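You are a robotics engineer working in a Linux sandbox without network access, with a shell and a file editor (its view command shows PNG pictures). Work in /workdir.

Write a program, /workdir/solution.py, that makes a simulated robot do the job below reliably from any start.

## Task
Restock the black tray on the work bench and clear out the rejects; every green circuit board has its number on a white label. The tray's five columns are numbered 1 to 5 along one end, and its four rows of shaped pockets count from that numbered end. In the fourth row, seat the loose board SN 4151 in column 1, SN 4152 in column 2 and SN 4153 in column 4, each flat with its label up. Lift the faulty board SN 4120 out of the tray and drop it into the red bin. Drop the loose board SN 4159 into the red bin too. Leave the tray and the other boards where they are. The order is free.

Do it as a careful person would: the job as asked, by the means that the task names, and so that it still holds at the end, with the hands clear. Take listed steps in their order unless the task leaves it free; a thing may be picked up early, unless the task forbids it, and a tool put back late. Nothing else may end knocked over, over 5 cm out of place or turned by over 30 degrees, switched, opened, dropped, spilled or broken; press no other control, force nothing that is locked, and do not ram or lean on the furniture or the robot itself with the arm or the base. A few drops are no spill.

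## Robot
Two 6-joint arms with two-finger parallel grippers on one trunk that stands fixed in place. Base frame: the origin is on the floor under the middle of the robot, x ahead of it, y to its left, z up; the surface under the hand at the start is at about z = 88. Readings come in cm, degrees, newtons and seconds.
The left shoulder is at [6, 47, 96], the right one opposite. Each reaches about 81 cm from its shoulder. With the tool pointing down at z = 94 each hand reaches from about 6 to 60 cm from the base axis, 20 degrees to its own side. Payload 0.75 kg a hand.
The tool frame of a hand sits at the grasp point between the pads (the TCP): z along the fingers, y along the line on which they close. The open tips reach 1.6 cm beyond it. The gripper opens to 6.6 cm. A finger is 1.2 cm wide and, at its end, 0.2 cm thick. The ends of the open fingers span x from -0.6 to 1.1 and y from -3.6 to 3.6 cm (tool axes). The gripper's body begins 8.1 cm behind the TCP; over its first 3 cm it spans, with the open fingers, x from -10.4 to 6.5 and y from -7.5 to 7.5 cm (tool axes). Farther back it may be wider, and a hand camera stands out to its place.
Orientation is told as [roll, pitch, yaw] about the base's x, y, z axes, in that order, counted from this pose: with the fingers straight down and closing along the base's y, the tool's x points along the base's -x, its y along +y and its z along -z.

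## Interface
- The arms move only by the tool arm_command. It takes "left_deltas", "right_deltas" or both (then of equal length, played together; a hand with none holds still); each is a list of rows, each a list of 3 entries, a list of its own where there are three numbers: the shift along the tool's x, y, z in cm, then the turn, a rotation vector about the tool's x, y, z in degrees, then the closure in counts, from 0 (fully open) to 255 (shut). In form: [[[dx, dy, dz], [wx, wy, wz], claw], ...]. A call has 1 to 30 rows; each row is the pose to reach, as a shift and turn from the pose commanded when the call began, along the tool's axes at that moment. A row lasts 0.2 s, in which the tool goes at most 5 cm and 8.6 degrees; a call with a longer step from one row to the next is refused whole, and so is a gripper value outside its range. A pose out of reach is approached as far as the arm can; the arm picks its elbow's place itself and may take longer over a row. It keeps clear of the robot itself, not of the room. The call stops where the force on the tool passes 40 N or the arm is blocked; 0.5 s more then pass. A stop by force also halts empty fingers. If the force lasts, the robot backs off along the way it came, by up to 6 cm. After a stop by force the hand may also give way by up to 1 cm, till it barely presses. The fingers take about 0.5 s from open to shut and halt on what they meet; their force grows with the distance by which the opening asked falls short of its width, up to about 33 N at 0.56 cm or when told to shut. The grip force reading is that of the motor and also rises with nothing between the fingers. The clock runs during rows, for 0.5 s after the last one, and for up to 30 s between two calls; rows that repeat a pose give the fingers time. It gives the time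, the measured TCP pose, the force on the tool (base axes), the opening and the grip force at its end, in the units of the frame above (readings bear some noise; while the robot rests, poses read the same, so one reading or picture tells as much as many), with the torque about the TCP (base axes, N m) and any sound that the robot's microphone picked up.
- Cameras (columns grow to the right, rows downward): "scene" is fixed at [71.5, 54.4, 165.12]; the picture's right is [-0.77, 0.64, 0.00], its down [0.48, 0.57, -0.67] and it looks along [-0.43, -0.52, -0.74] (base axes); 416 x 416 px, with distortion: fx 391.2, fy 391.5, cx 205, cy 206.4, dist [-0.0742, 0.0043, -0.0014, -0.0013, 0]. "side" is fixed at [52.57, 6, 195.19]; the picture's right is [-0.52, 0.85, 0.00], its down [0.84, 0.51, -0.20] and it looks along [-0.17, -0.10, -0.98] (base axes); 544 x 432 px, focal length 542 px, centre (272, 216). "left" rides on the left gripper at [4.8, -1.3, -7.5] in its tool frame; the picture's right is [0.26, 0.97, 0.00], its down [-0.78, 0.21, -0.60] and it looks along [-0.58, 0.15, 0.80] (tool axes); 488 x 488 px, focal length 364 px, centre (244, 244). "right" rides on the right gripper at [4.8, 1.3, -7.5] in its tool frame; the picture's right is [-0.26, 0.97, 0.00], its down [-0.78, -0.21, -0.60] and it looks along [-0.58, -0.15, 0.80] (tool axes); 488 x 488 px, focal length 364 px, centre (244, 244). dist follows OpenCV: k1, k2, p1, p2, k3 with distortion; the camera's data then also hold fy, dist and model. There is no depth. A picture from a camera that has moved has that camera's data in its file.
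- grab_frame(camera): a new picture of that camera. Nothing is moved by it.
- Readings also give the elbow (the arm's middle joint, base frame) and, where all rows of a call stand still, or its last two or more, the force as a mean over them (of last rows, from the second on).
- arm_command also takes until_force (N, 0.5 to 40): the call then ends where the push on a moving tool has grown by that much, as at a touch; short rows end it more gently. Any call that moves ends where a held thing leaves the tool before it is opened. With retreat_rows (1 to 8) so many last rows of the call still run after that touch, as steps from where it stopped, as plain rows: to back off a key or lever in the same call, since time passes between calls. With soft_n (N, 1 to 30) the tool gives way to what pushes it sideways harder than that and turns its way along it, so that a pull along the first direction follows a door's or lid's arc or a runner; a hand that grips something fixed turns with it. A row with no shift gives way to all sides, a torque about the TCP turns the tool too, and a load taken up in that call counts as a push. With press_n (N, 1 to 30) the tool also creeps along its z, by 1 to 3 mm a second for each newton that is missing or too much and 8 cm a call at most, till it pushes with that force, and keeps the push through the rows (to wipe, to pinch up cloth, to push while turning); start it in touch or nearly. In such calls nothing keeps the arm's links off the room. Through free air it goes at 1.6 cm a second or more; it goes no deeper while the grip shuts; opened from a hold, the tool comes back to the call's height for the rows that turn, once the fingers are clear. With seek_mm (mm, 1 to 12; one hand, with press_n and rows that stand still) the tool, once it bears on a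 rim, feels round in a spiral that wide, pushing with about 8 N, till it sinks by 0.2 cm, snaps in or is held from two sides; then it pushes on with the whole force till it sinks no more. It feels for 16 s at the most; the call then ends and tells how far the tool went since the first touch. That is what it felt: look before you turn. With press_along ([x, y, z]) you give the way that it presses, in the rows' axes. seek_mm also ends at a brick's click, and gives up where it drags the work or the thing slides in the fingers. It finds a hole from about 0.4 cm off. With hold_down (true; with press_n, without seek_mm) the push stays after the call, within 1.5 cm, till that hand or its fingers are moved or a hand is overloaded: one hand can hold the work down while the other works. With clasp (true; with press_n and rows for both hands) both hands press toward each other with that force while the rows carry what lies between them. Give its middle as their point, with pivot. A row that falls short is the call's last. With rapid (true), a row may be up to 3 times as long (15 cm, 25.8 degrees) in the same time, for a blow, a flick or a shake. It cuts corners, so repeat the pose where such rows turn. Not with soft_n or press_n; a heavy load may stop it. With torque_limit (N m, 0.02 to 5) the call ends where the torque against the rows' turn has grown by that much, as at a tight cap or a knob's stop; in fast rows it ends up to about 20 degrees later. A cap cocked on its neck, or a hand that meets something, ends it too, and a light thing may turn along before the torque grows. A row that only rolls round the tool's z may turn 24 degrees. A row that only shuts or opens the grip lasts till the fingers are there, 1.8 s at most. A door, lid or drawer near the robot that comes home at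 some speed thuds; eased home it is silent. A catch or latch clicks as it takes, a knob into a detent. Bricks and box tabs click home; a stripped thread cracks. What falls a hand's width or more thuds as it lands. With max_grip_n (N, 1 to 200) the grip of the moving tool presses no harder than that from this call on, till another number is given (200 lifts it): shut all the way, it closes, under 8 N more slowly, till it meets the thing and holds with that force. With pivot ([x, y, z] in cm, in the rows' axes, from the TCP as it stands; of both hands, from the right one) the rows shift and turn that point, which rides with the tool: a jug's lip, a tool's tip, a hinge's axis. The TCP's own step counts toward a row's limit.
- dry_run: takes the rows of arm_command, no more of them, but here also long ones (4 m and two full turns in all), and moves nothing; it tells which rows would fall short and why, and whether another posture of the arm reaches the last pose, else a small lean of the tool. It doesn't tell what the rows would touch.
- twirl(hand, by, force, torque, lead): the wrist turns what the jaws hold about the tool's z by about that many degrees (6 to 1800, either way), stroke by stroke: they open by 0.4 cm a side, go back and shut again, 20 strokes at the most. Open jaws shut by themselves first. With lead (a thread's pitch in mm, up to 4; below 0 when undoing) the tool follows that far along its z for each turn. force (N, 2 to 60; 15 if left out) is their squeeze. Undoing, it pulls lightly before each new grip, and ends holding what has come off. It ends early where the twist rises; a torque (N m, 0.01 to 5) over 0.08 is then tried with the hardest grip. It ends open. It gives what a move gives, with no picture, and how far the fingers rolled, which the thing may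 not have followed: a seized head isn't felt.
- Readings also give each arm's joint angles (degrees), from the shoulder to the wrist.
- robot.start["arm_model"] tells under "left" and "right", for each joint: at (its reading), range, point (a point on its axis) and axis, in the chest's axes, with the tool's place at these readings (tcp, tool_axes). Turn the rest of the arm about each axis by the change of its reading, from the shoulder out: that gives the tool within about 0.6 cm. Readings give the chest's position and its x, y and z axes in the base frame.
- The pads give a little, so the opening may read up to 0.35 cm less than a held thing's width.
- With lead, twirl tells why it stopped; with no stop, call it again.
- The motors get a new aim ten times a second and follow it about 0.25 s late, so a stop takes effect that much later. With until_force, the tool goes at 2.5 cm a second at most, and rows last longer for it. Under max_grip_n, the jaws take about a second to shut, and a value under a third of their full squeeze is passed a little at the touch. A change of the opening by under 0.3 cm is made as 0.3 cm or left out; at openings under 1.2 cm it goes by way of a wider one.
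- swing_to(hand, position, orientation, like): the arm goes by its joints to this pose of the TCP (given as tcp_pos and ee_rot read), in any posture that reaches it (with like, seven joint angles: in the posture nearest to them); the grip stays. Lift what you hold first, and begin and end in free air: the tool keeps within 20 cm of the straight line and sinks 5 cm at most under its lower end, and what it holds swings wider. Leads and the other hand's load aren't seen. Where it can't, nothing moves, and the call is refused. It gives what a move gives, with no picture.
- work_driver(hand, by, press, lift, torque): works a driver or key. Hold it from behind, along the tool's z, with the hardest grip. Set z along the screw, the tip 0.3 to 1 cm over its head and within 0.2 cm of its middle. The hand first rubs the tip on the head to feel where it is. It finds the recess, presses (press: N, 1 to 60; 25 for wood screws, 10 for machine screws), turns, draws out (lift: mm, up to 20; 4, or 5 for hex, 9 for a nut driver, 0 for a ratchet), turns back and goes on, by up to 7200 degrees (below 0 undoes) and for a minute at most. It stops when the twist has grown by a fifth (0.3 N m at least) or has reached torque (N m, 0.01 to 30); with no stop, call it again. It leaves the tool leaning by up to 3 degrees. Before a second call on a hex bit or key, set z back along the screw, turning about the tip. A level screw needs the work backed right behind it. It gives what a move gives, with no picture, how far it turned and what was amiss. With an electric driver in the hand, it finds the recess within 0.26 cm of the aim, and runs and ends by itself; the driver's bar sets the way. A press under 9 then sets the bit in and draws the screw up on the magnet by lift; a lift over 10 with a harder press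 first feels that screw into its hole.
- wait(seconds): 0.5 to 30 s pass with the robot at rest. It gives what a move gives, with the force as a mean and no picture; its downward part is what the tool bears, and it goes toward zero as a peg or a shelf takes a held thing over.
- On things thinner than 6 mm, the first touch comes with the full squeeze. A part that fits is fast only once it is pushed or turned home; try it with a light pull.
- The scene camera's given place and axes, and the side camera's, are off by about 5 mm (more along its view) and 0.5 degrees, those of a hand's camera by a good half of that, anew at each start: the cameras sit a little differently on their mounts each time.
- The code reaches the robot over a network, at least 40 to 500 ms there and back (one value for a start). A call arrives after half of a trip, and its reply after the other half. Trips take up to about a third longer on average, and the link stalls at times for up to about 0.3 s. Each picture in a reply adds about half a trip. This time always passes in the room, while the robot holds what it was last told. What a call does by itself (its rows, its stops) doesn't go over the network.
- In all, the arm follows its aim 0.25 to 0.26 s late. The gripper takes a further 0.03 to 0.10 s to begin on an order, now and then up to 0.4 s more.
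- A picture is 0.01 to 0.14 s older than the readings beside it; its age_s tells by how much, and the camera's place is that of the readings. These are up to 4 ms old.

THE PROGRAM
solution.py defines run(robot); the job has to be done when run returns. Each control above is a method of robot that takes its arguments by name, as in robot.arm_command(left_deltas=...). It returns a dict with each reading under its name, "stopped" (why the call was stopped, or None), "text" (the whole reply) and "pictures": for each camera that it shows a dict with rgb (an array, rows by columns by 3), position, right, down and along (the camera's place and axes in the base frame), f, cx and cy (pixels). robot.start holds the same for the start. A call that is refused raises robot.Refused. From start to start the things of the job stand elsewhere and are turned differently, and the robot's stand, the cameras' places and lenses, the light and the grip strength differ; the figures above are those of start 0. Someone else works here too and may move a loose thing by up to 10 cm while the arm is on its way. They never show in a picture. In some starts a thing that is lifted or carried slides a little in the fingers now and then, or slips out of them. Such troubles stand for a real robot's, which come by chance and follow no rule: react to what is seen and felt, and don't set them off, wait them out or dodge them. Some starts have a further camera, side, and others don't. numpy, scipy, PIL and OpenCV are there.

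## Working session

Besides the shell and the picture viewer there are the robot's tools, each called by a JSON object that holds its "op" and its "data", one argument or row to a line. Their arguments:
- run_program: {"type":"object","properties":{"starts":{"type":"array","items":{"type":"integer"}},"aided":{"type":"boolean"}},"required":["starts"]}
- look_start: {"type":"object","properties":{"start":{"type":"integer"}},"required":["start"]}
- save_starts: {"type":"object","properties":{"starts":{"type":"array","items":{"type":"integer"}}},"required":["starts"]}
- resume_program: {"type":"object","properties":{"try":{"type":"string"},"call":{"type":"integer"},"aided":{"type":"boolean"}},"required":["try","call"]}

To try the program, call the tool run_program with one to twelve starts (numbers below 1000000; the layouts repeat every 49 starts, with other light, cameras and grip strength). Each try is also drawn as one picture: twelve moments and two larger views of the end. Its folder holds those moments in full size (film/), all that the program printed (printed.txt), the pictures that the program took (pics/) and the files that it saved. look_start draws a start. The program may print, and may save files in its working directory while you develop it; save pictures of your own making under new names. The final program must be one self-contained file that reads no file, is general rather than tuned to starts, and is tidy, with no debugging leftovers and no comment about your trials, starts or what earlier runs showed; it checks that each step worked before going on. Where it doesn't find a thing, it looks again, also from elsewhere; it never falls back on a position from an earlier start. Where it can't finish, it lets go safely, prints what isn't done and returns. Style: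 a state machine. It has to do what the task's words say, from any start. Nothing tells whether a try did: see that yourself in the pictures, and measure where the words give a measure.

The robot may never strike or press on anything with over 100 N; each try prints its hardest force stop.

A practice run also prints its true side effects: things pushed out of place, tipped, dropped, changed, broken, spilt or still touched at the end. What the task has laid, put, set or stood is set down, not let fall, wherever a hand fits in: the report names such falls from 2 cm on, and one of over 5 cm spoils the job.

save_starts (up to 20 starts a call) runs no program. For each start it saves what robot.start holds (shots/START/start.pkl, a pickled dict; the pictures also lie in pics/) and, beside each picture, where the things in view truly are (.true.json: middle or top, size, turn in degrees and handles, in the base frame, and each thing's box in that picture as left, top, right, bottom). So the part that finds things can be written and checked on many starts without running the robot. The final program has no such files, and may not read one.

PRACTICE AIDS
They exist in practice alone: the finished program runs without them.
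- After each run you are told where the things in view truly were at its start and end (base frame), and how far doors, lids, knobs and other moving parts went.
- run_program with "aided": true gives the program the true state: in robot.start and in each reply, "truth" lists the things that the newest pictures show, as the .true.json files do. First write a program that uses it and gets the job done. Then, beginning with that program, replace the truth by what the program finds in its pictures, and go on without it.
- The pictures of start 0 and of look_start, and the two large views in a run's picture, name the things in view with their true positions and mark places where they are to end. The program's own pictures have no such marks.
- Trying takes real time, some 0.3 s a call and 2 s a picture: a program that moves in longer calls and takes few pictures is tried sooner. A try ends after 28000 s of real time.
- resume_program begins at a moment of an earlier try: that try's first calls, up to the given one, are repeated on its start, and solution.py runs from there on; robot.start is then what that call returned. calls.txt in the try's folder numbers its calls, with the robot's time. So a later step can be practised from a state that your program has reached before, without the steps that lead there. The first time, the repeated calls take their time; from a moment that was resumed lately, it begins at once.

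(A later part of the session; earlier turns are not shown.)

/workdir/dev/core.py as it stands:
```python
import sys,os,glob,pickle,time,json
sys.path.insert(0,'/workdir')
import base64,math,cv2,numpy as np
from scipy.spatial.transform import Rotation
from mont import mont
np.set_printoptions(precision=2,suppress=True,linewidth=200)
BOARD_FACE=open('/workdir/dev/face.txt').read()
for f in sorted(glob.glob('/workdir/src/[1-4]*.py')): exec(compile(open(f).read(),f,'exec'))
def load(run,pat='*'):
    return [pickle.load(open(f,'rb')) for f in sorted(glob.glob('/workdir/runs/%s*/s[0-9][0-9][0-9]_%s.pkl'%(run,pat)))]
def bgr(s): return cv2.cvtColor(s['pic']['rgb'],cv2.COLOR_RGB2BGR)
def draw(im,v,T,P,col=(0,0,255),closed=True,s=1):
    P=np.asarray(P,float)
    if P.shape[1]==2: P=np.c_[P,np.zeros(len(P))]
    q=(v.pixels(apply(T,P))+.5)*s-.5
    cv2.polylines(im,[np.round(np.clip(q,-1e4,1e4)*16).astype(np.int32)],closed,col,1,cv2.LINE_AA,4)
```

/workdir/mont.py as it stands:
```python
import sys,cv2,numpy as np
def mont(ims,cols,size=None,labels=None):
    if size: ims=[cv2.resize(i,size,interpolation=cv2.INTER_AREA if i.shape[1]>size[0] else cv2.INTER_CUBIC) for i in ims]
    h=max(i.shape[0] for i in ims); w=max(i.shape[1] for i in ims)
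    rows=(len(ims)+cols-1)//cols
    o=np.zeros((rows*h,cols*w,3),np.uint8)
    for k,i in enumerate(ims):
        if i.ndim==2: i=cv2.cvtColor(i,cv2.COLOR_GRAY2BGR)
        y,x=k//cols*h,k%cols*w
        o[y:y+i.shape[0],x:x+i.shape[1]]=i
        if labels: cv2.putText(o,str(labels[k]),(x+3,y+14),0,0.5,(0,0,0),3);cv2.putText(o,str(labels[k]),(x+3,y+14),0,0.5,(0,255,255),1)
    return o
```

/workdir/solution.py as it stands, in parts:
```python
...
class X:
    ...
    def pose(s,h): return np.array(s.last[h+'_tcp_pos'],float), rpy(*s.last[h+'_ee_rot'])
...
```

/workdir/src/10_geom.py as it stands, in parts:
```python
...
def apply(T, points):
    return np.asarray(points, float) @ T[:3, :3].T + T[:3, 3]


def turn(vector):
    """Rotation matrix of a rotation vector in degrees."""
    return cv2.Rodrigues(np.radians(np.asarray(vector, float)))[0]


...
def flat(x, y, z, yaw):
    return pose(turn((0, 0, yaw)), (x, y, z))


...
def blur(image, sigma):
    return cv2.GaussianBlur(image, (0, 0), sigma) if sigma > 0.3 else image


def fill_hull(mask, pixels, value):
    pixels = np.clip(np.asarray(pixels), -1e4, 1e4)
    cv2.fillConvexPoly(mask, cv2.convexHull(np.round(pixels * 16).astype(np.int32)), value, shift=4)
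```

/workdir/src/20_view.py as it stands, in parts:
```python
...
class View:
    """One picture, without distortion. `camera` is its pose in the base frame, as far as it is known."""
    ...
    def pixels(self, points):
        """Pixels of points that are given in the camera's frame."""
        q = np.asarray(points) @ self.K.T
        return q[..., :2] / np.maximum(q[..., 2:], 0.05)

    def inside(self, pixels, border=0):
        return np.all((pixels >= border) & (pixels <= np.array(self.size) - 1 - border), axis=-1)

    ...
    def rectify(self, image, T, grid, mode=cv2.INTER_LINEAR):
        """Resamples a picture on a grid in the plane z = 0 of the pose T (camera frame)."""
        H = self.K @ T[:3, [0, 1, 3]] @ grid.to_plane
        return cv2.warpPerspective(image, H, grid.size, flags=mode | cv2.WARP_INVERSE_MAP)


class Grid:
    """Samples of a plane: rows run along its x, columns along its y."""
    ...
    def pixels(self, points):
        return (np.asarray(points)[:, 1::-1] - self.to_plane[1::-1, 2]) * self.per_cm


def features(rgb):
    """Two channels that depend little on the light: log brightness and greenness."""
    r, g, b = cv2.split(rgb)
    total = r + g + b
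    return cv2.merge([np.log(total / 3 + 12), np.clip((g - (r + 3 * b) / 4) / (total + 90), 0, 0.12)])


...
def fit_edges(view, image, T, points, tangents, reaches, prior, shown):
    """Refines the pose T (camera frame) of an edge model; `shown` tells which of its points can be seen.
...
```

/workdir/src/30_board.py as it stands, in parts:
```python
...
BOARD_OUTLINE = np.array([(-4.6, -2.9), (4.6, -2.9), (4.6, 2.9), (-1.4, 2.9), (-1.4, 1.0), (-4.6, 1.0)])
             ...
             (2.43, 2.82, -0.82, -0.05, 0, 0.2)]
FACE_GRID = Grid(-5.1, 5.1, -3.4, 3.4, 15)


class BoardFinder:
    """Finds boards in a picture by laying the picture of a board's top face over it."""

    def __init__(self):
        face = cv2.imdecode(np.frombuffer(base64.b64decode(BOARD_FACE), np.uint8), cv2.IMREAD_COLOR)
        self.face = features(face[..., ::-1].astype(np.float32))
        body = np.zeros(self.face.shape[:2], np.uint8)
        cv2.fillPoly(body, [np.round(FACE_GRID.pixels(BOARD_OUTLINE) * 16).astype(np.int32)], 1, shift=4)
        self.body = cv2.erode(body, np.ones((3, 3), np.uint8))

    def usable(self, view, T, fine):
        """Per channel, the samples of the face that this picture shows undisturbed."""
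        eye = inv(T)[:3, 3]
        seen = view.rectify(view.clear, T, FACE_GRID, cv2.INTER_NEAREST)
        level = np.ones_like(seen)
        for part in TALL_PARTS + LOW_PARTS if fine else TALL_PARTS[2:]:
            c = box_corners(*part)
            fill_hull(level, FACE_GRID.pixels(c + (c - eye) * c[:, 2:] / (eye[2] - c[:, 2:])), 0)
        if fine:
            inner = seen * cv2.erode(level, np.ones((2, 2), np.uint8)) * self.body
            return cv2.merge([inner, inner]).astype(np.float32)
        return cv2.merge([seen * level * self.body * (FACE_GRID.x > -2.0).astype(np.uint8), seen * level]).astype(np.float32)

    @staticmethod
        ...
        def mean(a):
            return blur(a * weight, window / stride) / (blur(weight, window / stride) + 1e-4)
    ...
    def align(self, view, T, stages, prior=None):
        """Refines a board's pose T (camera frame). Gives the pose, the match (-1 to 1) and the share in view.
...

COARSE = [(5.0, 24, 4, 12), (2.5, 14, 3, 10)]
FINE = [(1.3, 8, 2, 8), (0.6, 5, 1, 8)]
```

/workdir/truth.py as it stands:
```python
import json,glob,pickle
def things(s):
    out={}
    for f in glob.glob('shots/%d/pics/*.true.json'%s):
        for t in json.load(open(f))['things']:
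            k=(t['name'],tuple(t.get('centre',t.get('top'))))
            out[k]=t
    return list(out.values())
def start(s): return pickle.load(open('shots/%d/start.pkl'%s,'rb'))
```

View /workdir/v/a.png

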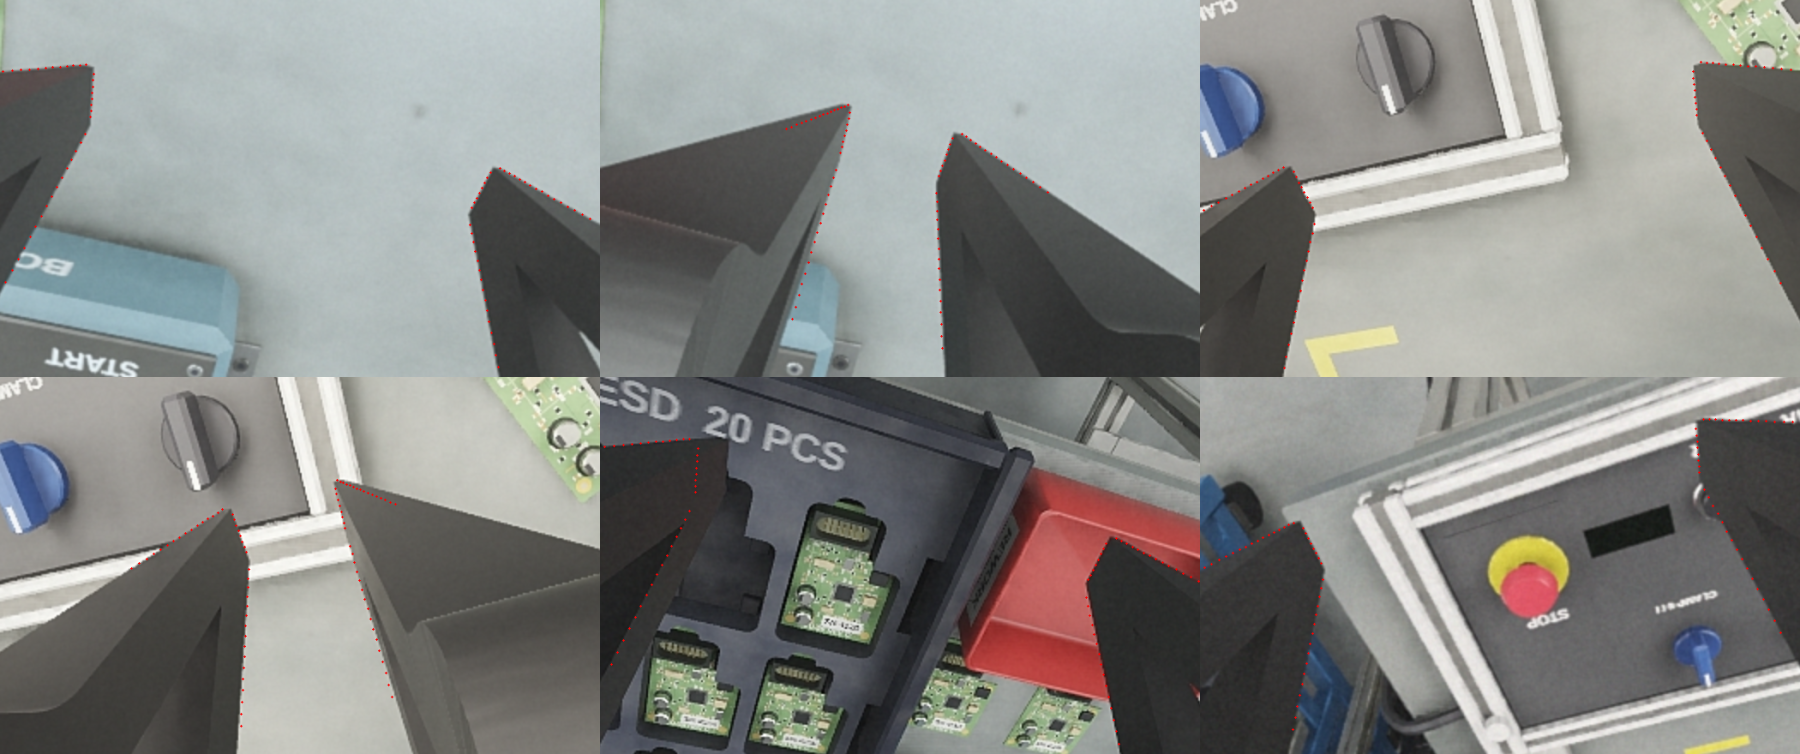

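```bash
cd /workdir
python3 - <<'E'
s=open('/workdir/src/30_board.py').read()
s=s.replace('''

COARSE = [(5.0, 24, 4, 12), (2.5, 14, 3, 10)]
FINE = [(1.3, 8, 2, 8), (0.6, 5, 1, 8)]
''','''
    def measure(self, view, T, prior=None):
        """The board near the pose T (camera frame) as a Sighting, or None."""
        T, match, _ = self.align(view, T, COARSE, prior)
        if match < 0.45:
            return None
        return self.refine(view, T, prior)

    def refine(self, view, T, prior=None):
        T, match, share = self.align(view, T, FINE, prior)
        return Sighting(T, match, share, self.read(view, T)) if match > 0.55 else None

    def guesses(self, view, z, reach=48):
        """Likely poses (base frame) of boards that lie about level at the height z, the best first."""
        x, y = view.camera[:2, 3]
        grid = Grid(x - reach, x + reach, y - reach, y + reach, 3)
        T = inv(view.camera) @ flat(0, 0, z, 0)
        ahead = (T[2, 0] * grid.x + T[2, 1] * grid.y + T[2, 3]) > 5
        seen = view.rectify(view.clear, T, grid, cv2.INTER_NEAREST) * ahead
        top = view.rectify(blur(view.features, 40 / (view.camera[2, 3] - z)), T, grid)
        green = top[..., 1] * seen
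        dark = (top[..., 0] - blur(top[..., 0] * seen, 5) / (blur(seen.astype(np.float32), 5) + 1e-3)) * seen
        best, best_yaw = np.zeros(seen.shape, np.float32), np.zeros(seen.shape)
        for yaw, kernel in self.kernels:
            score = cv2.filter2D(green, -1, kernel[..., 1]) + cv2.filter2D(dark * (blur(green, 3) > 0.015), -1, kernel[..., 0])
            best_yaw[score > best] = yaw
            best = np.maximum(best, score)
        peaks = np.argwhere((best == cv2.dilate(best, np.ones((9, 9)))) & (best > 0.12) & (blur(green, 4) > 0.015))
        peaks = sorted(map(tuple, peaks), key=lambda at: -best[at])[:24]
        return [flat(grid.x[at], grid.y[at], z, best_yaw[at]) for at in peaks]

    def search(self, view, heights):
        """All boards in a picture, as Sightings."""
        found = []
        for z in heights:
            for guess in self.guesses(view, z):
                if any(np.linalg.norm(view.pixels(s.pose[:3, 3]) - view.pixels((inv(view.camera) @ guess)[:3, 3]))
                       < 2.5 * view.K[0, 0] / s.pose[2, 3] for s in found):
                    continue
                for yaw in (0, 180, 25, -25):
                    sighting = self.measure(view, inv(view.camera) @ guess @ flat(0, 0, 0, yaw))
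                    if sighting:
                        if all(gap(sighting.pose, s.pose)[0] > 2.5 for s in found):
                            found.append(sighting)
                        break
        return found

    def read(self, view, T):
        return None
''')
s=s.replace('''FACE_GRID = Grid(-5.1, 5.1, -3.4, 3.4, 15)
''','''FACE_GRID = Grid(-5.1, 5.1, -3.4, 3.4, 15)
COARSE = [(5.0, 24, 4, 12), (2.5, 14, 3, 10)]     # stages of alignment: blur, window, stride, rounds
FINE = [(1.3, 8, 2, 8), (0.6, 5, 1, 8)]

Sighting = namedtuple('Sighting', 'pose match share number')
''')
s=s.replace('''        self.body = cv2.erode(body, np.ones((3, 3), np.uint8))
''','''        self.body = cv2.erode(body, np.ones((3, 3), np.uint8))
        self.kernels = [(yaw, self.kernel(yaw)) for yaw in range(0, 360, 15)]

    def kernel(self, yaw):
        """Matched filter for a turned board, at 3 samples a cm; a perfect match gives about 1."""
        grid = Grid(-6.5, 6.5, -6.5, 6.5, 3)
        H = np.linalg.inv(FACE_GRID.to_plane) @ flat(0, 0, 0, -yaw)[:3, :3] @ grid.to_plane
        face, body = (cv2.warpPerspective(blur(a, 3), H, grid.size, flags=cv2.INTER_LINEAR | cv2.WARP_INVERSE_MAP)
                      for a in (self.face, self.body.astype(np.float32)))
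        around = cv2.dilate(body, np.ones((5, 5)))
        dark = (face[..., 0] - (face[..., 0] * body).sum() / body.sum()) * (body > 0.9)
        dark -= dark.sum() * body / body.sum()
        green = (face[..., 1] - 0.8 * (face[..., 1] * around).sum() / around.sum()) * around
        return cv2.merge([0.5 * dark / (dark ** 2).sum(), 0.5 * green / (green * face[..., 1]).sum()])
''')
open('/workdir/src/30_board.py','w').write(s)
s=open('/workdir/dev/core.py').read()
s=s.replace("from mont","from collections import namedtuple\nfrom mont")
open('/workdir/dev/core.py','w').write(s)
E
cat > src/25_hand.py <<'E'
# ---------------------------------------------------------------- the hand (tool frame)

FULL_OPENING = 6.6
TIP = np.array([0.37, 0, 1.66])
# Sections of a finger: z, its span in x, and its span in y counted from half the opening.
FINGER = [(1.66, -0.2, 0.95, 0.0, 0.15), (-2.2, -1.4, 2.1, 0.28, 2.1), (-4.6, -2.2, 3.3, 0.4, 2.7), (-6.0, -2.3, 2.8, 0.4, 2.7)]


def finger_corners(opening, side):
    return np.array([(x, side * (opening / 2 + y), z) for z, x0, x1, y0, y1 in FINGER for x in (x0, x1) for y in (y0, y1)])


def hide_fingers(view, mount, opening):
    """Marks the fingers in a hand camera's picture; `mount` is the camera's pose in the tool frame."""
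    for side in (-1, 1):
        corners = finger_corners(opening, side)
        for k in range(0, len(corners) - 4, 4):
            fill_hull(view.clear, view.pixels(apply(inv(mount), corners[k:k + 8])), 0)
    view.clear = cv2.erode(view.clear, np.ones((9, 9), np.uint8))


def fit_mount(view, brightness, mount):
    """The camera's pose on the hand, from the outline of the open fingers; None if that isn't clear."""
    points, tangents = [], []
    for side in (-1, 1):
        back, front = np.array([(-0.15, side * 3.32, 1.66), (0.9, side * 3.32, 1.66)])
        flank = (0.78, side * 0.84, -3) if side * mount[1, 3] > 0 else (0.89, side * 0.22, -3)
        for a, b in ((back + (-0.89, side * 0.22, -3), back), (back, front), (front, front + flank)):
            points += [a + u * (b - a) for u in np.linspace(0.12, 0.88, 12)]
            tangents += [side * (a - b) / np.linalg.norm(a - b)] * 12
    prior = inv(mount), np.diag([1 / 0.2 ** 2] * 3 + [1 / 0.004 ** 2] * 3)
    T, _, found, _ = fit_edges(view, brightness, inv(mount), np.array(points), np.array(tangents), (18, 9, 4, 3), prior,
                               lambda T: np.ones(len(points), bool))
    return inv(T) if found.reshape(6, 12).mean(axis=1).min() > 0.6 else None


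E
cat > src/40_tray.py <<'E'


# ---------------------------------------------------------------- the tray
# Tray frame: origin in the middle of the insert's top, x toward the numbered end, y toward column 5.

ROWS, COLUMNS = range(1, 5), range(1, 6)
INSERT_HEIGHT = 4.35
SEAT_DEPTH = 1.09
TRAY_OUTER, TRAY_INNER, TRAY_RIM = (29.0, 21.0), (27.3, 19.3), 3.2
POCKET_OUTLINE = [[(-4.9, -2.6), (-4.9, -2.0)], [(-4.95, -1.87), (-5.25, -1.77), (-5.5, -1.4), (-5.55, -1.0), (-5.5, -0.6),
                  (-5.25, -0.23), (-4.95, -0.13)], [(-4.9, 0.0), (-4.9, 0.7)], [(-4.35, 1.24), (-1.8, 1.24)],
                  [(-1.68, 1.35), (-1.68, 2.6)], [(-1.1, 3.15), (4.35, 3.15)], [(4.9, 2.6), (4.9, -2.6)],
                  [(4.35, -3.15), (-4.35, -3.15)]]


def pocket_middle(row, column):
    return np.array([16.2 - 11.2 * (row - 1), 7.35 * (column - 3), 0])


def seat(row, column):
    """Pose of a seated board in the tray's frame."""
    return pose(None, pocket_middle(row, column) - (0, 0, SEAT_DEPTH))


def pocket_edges(cells):
    """Points and tangents on the rims of these pockets."""
    points, tangents = [], []
    for line in POCKET_OUTLINE:
        line = np.c_[line, np.zeros(len(line))]
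        for a, b in zip(line, line[1:]):
            n = max(1, round(np.linalg.norm(b - a) / 0.35))
            points += [a + (k + 0.5) / n * (b - a) for k in range(n)]
            tangents += [(a - b) / np.linalg.norm(b - a)] * n
    return np.vstack([points + pocket_middle(*cell) for cell in cells]), np.vstack([tangents] * len(cells))


def fit_pockets(view, T, cells, reaches, slack):
    """Fits pocket rims, starting from the tray's pose T (camera frame), which may be off by `slack` cm.

    Gives the pose, for each pocket the number of points looked for and found, and the information matrix."""
    points, tangents = pocket_edges(cells)

    def shown(T):
        P = apply(T, points)
        eye = inv(T)[:3, 3]
        at = view.pixels(P)
        ok = (P[:, 2] > 3) & view.inside(at, 6) & (np.linalg.norm(P, axis=1) < min(60, 2.6 * eye[2]))
        ok[ok] = view.clear[at[ok, 1].astype(int), at[ok, 0].astype(int)] > 0
        return ok
    image = view.features[..., 0] - 12 * np.maximum(view.features[..., 1] - 0.02, 0)
    middle = inv(T)[:3, 3] * (1, 1, 0)
    lever = np.eye(6)
    lever[:3, 3:] = np.cross(middle, np.eye(3))
    prior = T, lever.T @ np.diag([1 / slack ** 2] * 3 + [1 / (0.03 * slack) ** 2] * 3) @ lever
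    T, looked, found, information = fit_edges(view, image, T, points, tangents, reaches, prior, shown)
    return T, looked.reshape(len(cells), -1).sum(axis=1), found.reshape(len(cells), -1).sum(axis=1), information


POCKETS = [(row, column) for row in ROWS for column in COLUMNS]


def find_tray(view, sightings):
    """The tray's pose (camera frame), from a board in one of its pockets and the extent of the pockets' lattice."""
    cells = [(row, column) for row in range(-3, 6) for column in range(-4, 7)]
    for sighting in sorted(sightings, key=lambda s: s.pose[2, 3] / s.share):
        T = sighting.pose @ inv(seat(1, 1))
        for span, reaches in ((0, (5, 3)), (1, (7, 4)), (2, (7, 4)), (5, (5, 3))):
            near = [cell for cell in cells if max(abs(cell[0] - 1), abs(cell[1] - 1)) <= span]
            T, looked, found, _ = fit_pockets(view, T, near, reaches, 0.5)
            if found[near.index((1, 1))] < max(20, 0.5 * looked[near.index((1, 1))]):
                break
        else:
            support = dict(zip(cells, found - 0.35 * looked))
            scores = sorted(((sum(support[r - row + 1, c - column + 1] for r, c in POCKETS), row, column)
                             for row, column in POCKETS), reverse=True)
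            if scores[0][0] > 100 and scores[0][0] - scores[1][0] > 25:
                return T @ seat(1, 1) @ inv(seat(*scores[0][1:]))
    return None
E
cat >> dev/core.py <<'E'
MOUNT={'left':pose(turn([-31.164,-23.989,72.442]),[4.82,-1.29,-7.45]),'right':pose(turn([-25.691,-33.379,100.8]),[4.82,1.29,-7.45])}
def hview(s,h=None):
    h=h or s['cam']; v=View(s['pic'] if 'pic' in s else s['pictures'][h]); hide_fingers(v,MOUNT[h],s[h+'_opening']); return v
def overlay(v,boards=(),tray=None):
    im=v.rgb[...,::-1].astype(np.uint8).copy()
    cv2.drawContours(im,cv2.findContours(v.clear,cv2.RETR_LIST,cv2.CHAIN_APPROX_SIMPLE)[0],-1,(255,128,0),1)
    for s in boards:
        draw(im,v,s.pose,BOARD_OUTLINE); cv2.putText(im,'%.2f %s'%(s.match,s.number or ''),tuple(int(a) for a in v.pixels(s.pose[:3,3])-(25,0)),0,.45,(255,0,255),2)
    if tray is not None:
        P=apply(tray,pocket_edges(POCKETS)[0])
        for p in v.pixels(P[P[:,2]>2]):
            if v.inside(p): im[int(round(p[1])),int(round(p[0]))]=(0,255,255)
        for a,b in (TRAY_OUTER,TRAY_INNER):
            for u0,u1 in (((-a,-b),(-a,b)),((-a,b),(a,b)),((a,b),(a,-b)),((a,-b),(-a,-b))):
                L=np.c_[np.linspace(u0,u1,40),np.full(40,TRAY_RIM)]; L=L[apply(tray,L)[:,2]>3]
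                if len(L)>1: draw(im,v,tray,L,(0,255,0),False)
    return im
E
cat > dev/t9.py <<'E'
from core import *
from truth import things,start
bf=BoardFinder(); ims=[]
for k in range(0,20):
  s=start(k)
  for h in ('left','right'):
    v=hview(s,h); t0=time.time(); B=bf.search(v,[90]); t1=time.time(); T=find_tray(v,B); t2=time.time()
    d=[t for t in things(k) if t['name'].endswith('D2')][0]['top']
    print(k,h[0],len(B),'%.1f %.1f'%(t1-t0,t2-t1),None if T is None else (v.camera@T@seat(4,2))[:3,3]-d,end=' | ' if h=='left' else '\n')
    ims.append(overlay(v,B,T))
cv2.imwrite('v/a.png',mont(ims[:8],4))
E
python3 dev/t9.py
```

```text
0 l 7 1.3 0.0 [ 0.17  0.09 -0.13] | 0 r 6 0.4 0.0 [-0.97  2.93  0.69]
1 l 6 0.7 0.0 [-1.22 -1.47 -0.41] | 1 r 0 0.3 0.0 None
2 l 6 0.6 0.0 [ 1.5   1.2  -0.07] | 2 r 5 0.4 0.0 [-0.24 -0.36  0.43]
3 l 9 0.9 0.0 [-0.29  0.16  0.29] | 3 r 4 0.5 0.0 [-0.17  0.04  0.  ]
4 l 7 1.1 0.1 [-0.72 -0.09 -0.11] | 4 r 4 0.4 0.0 [-0.19  0.36  0.77]
5 l 7 1.0 0.0 [ 0.42 -0.25  1.27] | 5 r 7 0.7 0.0 [-0.4   1.12  0.01]
6 l 4 0.7 0.0 [-0.85 -1.04  0.69] | 6 r 0 0.4 0.0 None
7 l 7 0.8 0.0 [-0.74  0.36 -0.04] | 7 r 0 0.4 0.0 None
8 l 7 0.8 0.0 [ 1.26  1.09 -0.18] | 8 r 6 0.6 0.0 [ 0.36 -0.46  0.14]
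9 l 8 0.9 0.0 [-0.38 -0.04  0.07] | 9 r 6 0.5 0.0 [-1.82 -0.91  0.26]
10 l 0 1.7 0.0 None | 10 r 5 0.4 0.0 [1.27 0.89 0.35]
11 l 4 0.6 0.0 [ 0.97 -1.21  1.37] | 11 r 0 0.4 0.0 None
12 l 0 0.7 0.0 None | 12 r 4 0.8 0.0 [-0.17  0.07 -0.08]
13 l 8 0.7 0.0 [ 0.25 -0.77  0.66] | 13 r 5 0.4 0.0 [0.49 1.21 0.15]
14 l 6 0.5 0.0 [-0.37 -0.54  0.66] | 14 r 6 0.7 0.0 [ 0.35 -1.43  0.58]
15 l 7 0.7 0.0 [ 0.72  1.48 -1.  ] | 15 r 4 0.8 0.0 [-0.02  0.75  0.59]
16 l 7 1.4 0.0 [ 1.14  1.23 -0.68] | 16 r 4 0.7 0.0 [ 0.83 -1.04  0.06]
17 l 6 0.7 0.0 [ 3.01 -0.32  0.65] | 17 r 6 0.9 0.0 [ 0.63 -0.24  0.76]
18 l 5 1.0 0.1 None | 18 r 5 0.8 0.0 [-0.43  1.1   0.43]
19 l 6 0.6 0.0 [-1.03  0.03  0.65] | 19 r 5 1.0 0.0 [-1.03  0.22  0.15]
```

View /workdir/v/a.png

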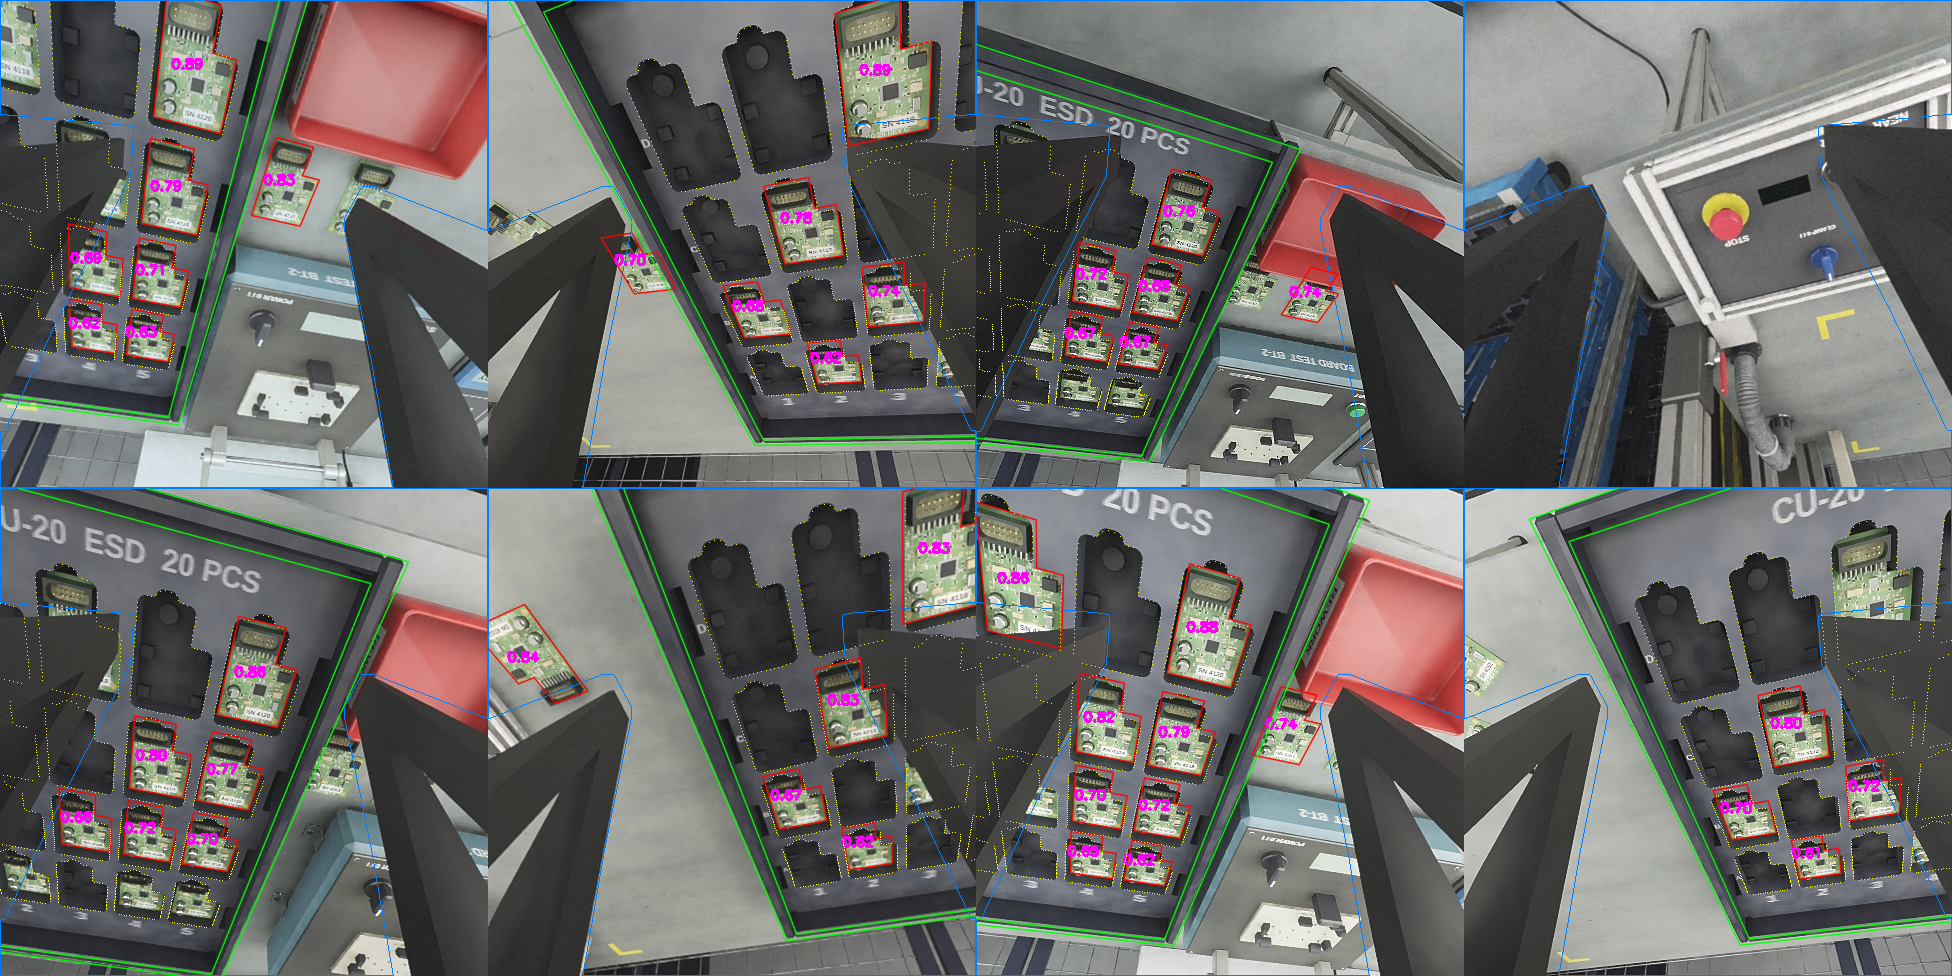

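```bash
cd /workdir; ls; ls src dev runs; wc -l src/*
```

```text
dev
mont.py
pics
runs
shots
snaps.py
solution.py
src
start0
truth.py
v
dev:
board60.png
boardtop60.png
core.py
e1.py
e2.py
e3.py
explib.py
face.txt
mkboard.py
mkboard2.py
mkboard3.py
mkdata.py
poses0.pkl
poses1.pkl
poses2.pkl
t1.py
t2.py
t3.py
t4.py
t5.py
t6.py
t7.py
t8.py
t9.py
trayviews.pkl

runs:
003_start0
004_start0
005_start0
005_start13
005_start3

src:
10_geom.py
20_view.py
25_hand.py
30_board.py
40_tray.py
   65 src/10_geom.py
  107 src/20_view.py
   36 src/25_hand.py
  157 src/30_board.py
   78 src/40_tray.py
  443 total
```

```bash
cd /workdir; cat src/10_geom.py src/20_view.py src/25_hand.py
```

```text
# ---------------------------------------------------------------- geometry (cm, degrees)

def pose(R=None, p=(0, 0, 0)):
    T = np.eye(4)
    T[:3, :3] = np.eye(3) if R is None else R
    T[:3, 3] = p
    return T


def inv(T):
    return pose(T[:3, :3].T, -T[:3, :3].T @ T[:3, 3])


def apply(T, points):
    return np.asarray(points, float) @ T[:3, :3].T + T[:3, 3]


def turn(vector):
    """Rotation matrix of a rotation vector in degrees."""
    return cv2.Rodrigues(np.radians(np.asarray(vector, float)))[0]


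def turn_vector(R):
    return Rotation.from_matrix(R[:3, :3]).as_rotvec(degrees=True)


def twist(v):
    """Pose of a small motion: three shifts, three turns in radians."""
    return pose(cv2.Rodrigues(np.asarray(v[3:6], float))[0], v[:3])


def flat(x, y, z, yaw):
    return pose(turn((0, 0, yaw)), (x, y, z))


def yaw_of(T):
    return math.degrees(math.atan2(T[1, 0], T[0, 0]))


def tilt_of(T):
    return math.degrees(math.acos(np.clip(T[2, 2], -1, 1)))


def wrap(angle):
    return (angle + 180) % 360 - 180


def gap(A, B):
    """Distance and angle between two poses."""
    return np.linalg.norm(A[:3, 3] - B[:3, 3]), np.linalg.norm(turn_vector(A[:3, :3].T @ B[:3, :3]))


def box_corners(x0, x1, y0, y1, z0, z1):
    return np.array([(x, y, z) for x in (x0, x1) for y in (y0, y1) for z in (z0, z1)], float)


def blur(image, sigma):
    return cv2.GaussianBlur(image, (0, 0), sigma) if sigma > 0.3 else image


def fill_hull(mask, pixels, value):
    pixels = np.clip(np.asarray(pixels), -1e4, 1e4)
    cv2.fillConvexPoly(mask, cv2.convexHull(np.round(pixels * 16).astype(np.int32)), value, shift=4)


# ---------------------------------------------------------------- pictures

class View:
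    """One picture, without distortion. `camera` is its pose in the base frame, as far as it is known."""

    def __init__(self, picture):
        self.K = np.array([[picture['f'], 0, picture['cx'] - 0.5],
                           [0, picture.get('fy', picture['f']), picture['cy'] - 0.5], [0, 0, 1.0]])
        rgb = np.ascontiguousarray(picture['rgb'])
        if picture.get('dist') is not None:
            rgb = cv2.undistort(rgb, self.K, np.asarray(picture['dist'], float))
        self.rgb = rgb.astype(np.float32)
        self.size = rgb.shape[1], rgb.shape[0]
        axes = np.array([picture['right'], picture['down'], picture['along']], float).T
        self.camera = pose(Rotation.from_matrix(axes).as_matrix(), picture['position'])
        self.clear = np.ones(rgb.shape[:2], np.uint8)
        self.features = features(self.rgb)

    def pixels(self, points):
        """Pixels of points that are given in the camera's frame."""
        q = np.asarray(points) @ self.K.T
        return q[..., :2] / np.maximum(q[..., 2:], 0.05)

    def inside(self, pixels, border=0):
        return np.all((pixels >= border) & (pixels <= np.array(self.size) - 1 - border), axis=-1)

    def on_level(self, pixels, z):
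        """Where the rays through these pixels meet the height z."""
        rays = np.c_[pixels, np.ones(len(pixels))] @ (self.camera[:3, :3] @ np.linalg.inv(self.K)).T
        return self.camera[:3, 3] + rays * ((z - self.camera[2, 3]) / np.minimum(rays[:, 2], -1e-3))[:, None]

    def rectify(self, image, T, grid, mode=cv2.INTER_LINEAR):
        """Resamples a picture on a grid in the plane z = 0 of the pose T (camera frame)."""
        H = self.K @ T[:3, [0, 1, 3]] @ grid.to_plane
        return cv2.warpPerspective(image, H, grid.size, flags=mode | cv2.WARP_INVERSE_MAP)


class Grid:
    """Samples of a plane: rows run along its x, columns along its y."""

    def __init__(self, x0, x1, y0, y1, per_cm):
        self.per_cm = per_cm
        self.size = round((y1 - y0) * per_cm), round((x1 - x0) * per_cm)
        step = 1 / per_cm
        self.to_plane = np.array([[0, step, x0 + step / 2], [step, 0, y0 + step / 2], [0, 0, 1]])
        self.y, self.x = np.meshgrid(y0 + step * (np.arange(self.size[0]) + 0.5),
                                     x0 + step * (np.arange(self.size[1]) + 0.5))

    def pixels(self, points):
        return (np.asarray(points)[:, 1::-1] - self.to_plane[1::-1, 2]) * self.per_cm


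def features(rgb):
    """Two channels that depend little on the light: log brightness and greenness."""
    r, g, b = cv2.split(rgb)
    total = r + g + b
    return cv2.merge([np.log(total / 3 + 12), np.clip((g - (r + 3 * b) / 4) / (total + 90), 0, 0.12)])


def find_edges(view, image, T, points, tangents, reach):
    """Looks, across each model edge, for the step from dark (left of the tangent) to bright.

    Gives the pixels found, the edges' normals in the picture and the heights of the steps."""
    at = view.pixels(apply(T, points))
    along = view.pixels(apply(T, points + 0.02 * tangents)) - at
    along /= np.linalg.norm(along, axis=1, keepdims=True) + 1e-9
    normals = np.c_[-along[:, 1], along[:, 0]]
    steps = np.arange(-reach - 3, reach + 4)
    line = at[:, None] + steps[:, None] * normals[:, None]
    profile = np.mean([cv2.remap(image, (line + k * along[:, None]).astype(np.float32), None, cv2.INTER_LINEAR)
                       for k in (-1.5, 0, 1.5)], axis=0)
    rise = (profile[:, 3:-1] + 0.5 * profile[:, 4:] - profile[:, 1:-3] - 0.5 * profile[:, :-4]) / 1.5
    nearness = 1 - 0.5 * (steps[3:-3] / reach) ** 2
    k = np.argmax(np.minimum(rise[:, 1:-1], 0.35 + 0.1 * rise[:, 1:-1]) * nearness, axis=1) + 1
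    before, peak, after = (rise[np.arange(len(k)), k + d] for d in (-1, 0, 1))
    offset = steps[k + 2] + np.clip(0.5 * (before - after) / np.minimum(before - 2 * peak + after, -1e-6), -1, 1)
    return at + offset[:, None] * normals, normals, peak * (peak >= np.maximum(before, after))


def fit_edges(view, image, T, points, tangents, reaches, prior, shown):
    """Refines the pose T (camera frame) of an edge model; `shown` tells which of its points can be seen.

    Gives the pose, the points that were looked for, those that were found, and the pose's information matrix."""
    looked = found = np.zeros(len(points), bool)
    A = np.zeros((6, 6))
    for reach in reaches:
        looked = shown(T)
        found = np.zeros(len(points), bool)
        if looked.sum() < 12:
            break
        model = points[looked]
        target, normals, step = find_edges(view, image, T, model, tangents[looked], reach)
        for scale in (reach, 0.5 * reach, 0.3 * reach):
            P = apply(T, model)
            at = view.pixels(P)
            error = np.sum((target - at) * normals, axis=1)
            weight = np.clip(step / 0.25, 0, 1) * np.clip(1 - (error / max(scale, 1.2)) ** 2, 0, 1) ** 2
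            d = (normals @ view.K[:2] - np.outer(np.sum(normals * at, axis=1), [0, 0, 1])) / P[:, 2:] @ T[:3, :3]
            J = np.c_[d, np.cross(model, d)]
            A = (J.T * weight) @ J / max(scale / 2, 1) ** 2
            off = inv(T) @ prior[0]
            b = J.T @ (weight * error) / max(scale / 2, 1) ** 2 + prior[1] @ np.r_[off[:3, 3], np.radians(turn_vector(off))]
            T = T @ twist(np.linalg.solve(A + prior[1], b))
        found[looked] = (step > 0.1) & (np.abs(error) < 1.2)
    return T, looked, found, A


# ---------------------------------------------------------------- the hand (tool frame)

FULL_OPENING = 6.6
TIP = np.array([0.37, 0, 1.66])
# Sections of a finger: z, its span in x, and its span in y counted from half the opening.
FINGER = [(1.66, -0.2, 0.95, 0.0, 0.15), (-2.2, -1.4, 2.1, 0.28, 2.1), (-4.6, -2.2, 3.3, 0.4, 2.7), (-6.0, -2.3, 2.8, 0.4, 2.7)]


def finger_corners(opening, side):
    return np.array([(x, side * (opening / 2 + y), z) for z, x0, x1, y0, y1 in FINGER for x in (x0, x1) for y in (y0, y1)])


def hide_fingers(view, mount, opening):
    """Marks the fingers in a hand camera's picture; `mount` is the camera's pose in the tool frame."""
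    for side in (-1, 1):
        corners = finger_corners(opening, side)
        for k in range(0, len(corners) - 4, 4):
            fill_hull(view.clear, view.pixels(apply(inv(mount), corners[k:k + 8])), 0)
    view.clear = cv2.erode(view.clear, np.ones((9, 9), np.uint8))


def fit_mount(view, brightness, mount):
    """The camera's pose on the hand, from the outline of the open fingers; None if that isn't clear."""
    points, tangents = [], []
    for side in (-1, 1):
        back, front = np.array([(-0.15, side * 3.32, 1.66), (0.9, side * 3.32, 1.66)])
        flank = (0.78, side * 0.84, -3) if side * mount[1, 3] > 0 else (0.89, side * 0.22, -3)
        for a, b in ((back + (-0.89, side * 0.22, -3), back), (back, front), (front, front + flank)):
            points += [a + u * (b - a) for u in np.linspace(0.12, 0.88, 12)]
            tangents += [side * (a - b) / np.linalg.norm(a - b)] * 12
    prior = inv(mount), np.diag([1 / 0.2 ** 2] * 3 + [1 / 0.004 ** 2] * 3)
    T, _, found, _ = fit_edges(view, brightness, inv(mount), np.array(points), np.array(tangents), (18, 9, 4, 3), prior,
                               lambda T: np.ones(len(points), bool))
    return inv(T) if found.reshape(6, 12).mean(axis=1).min() > 0.6 else None
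```

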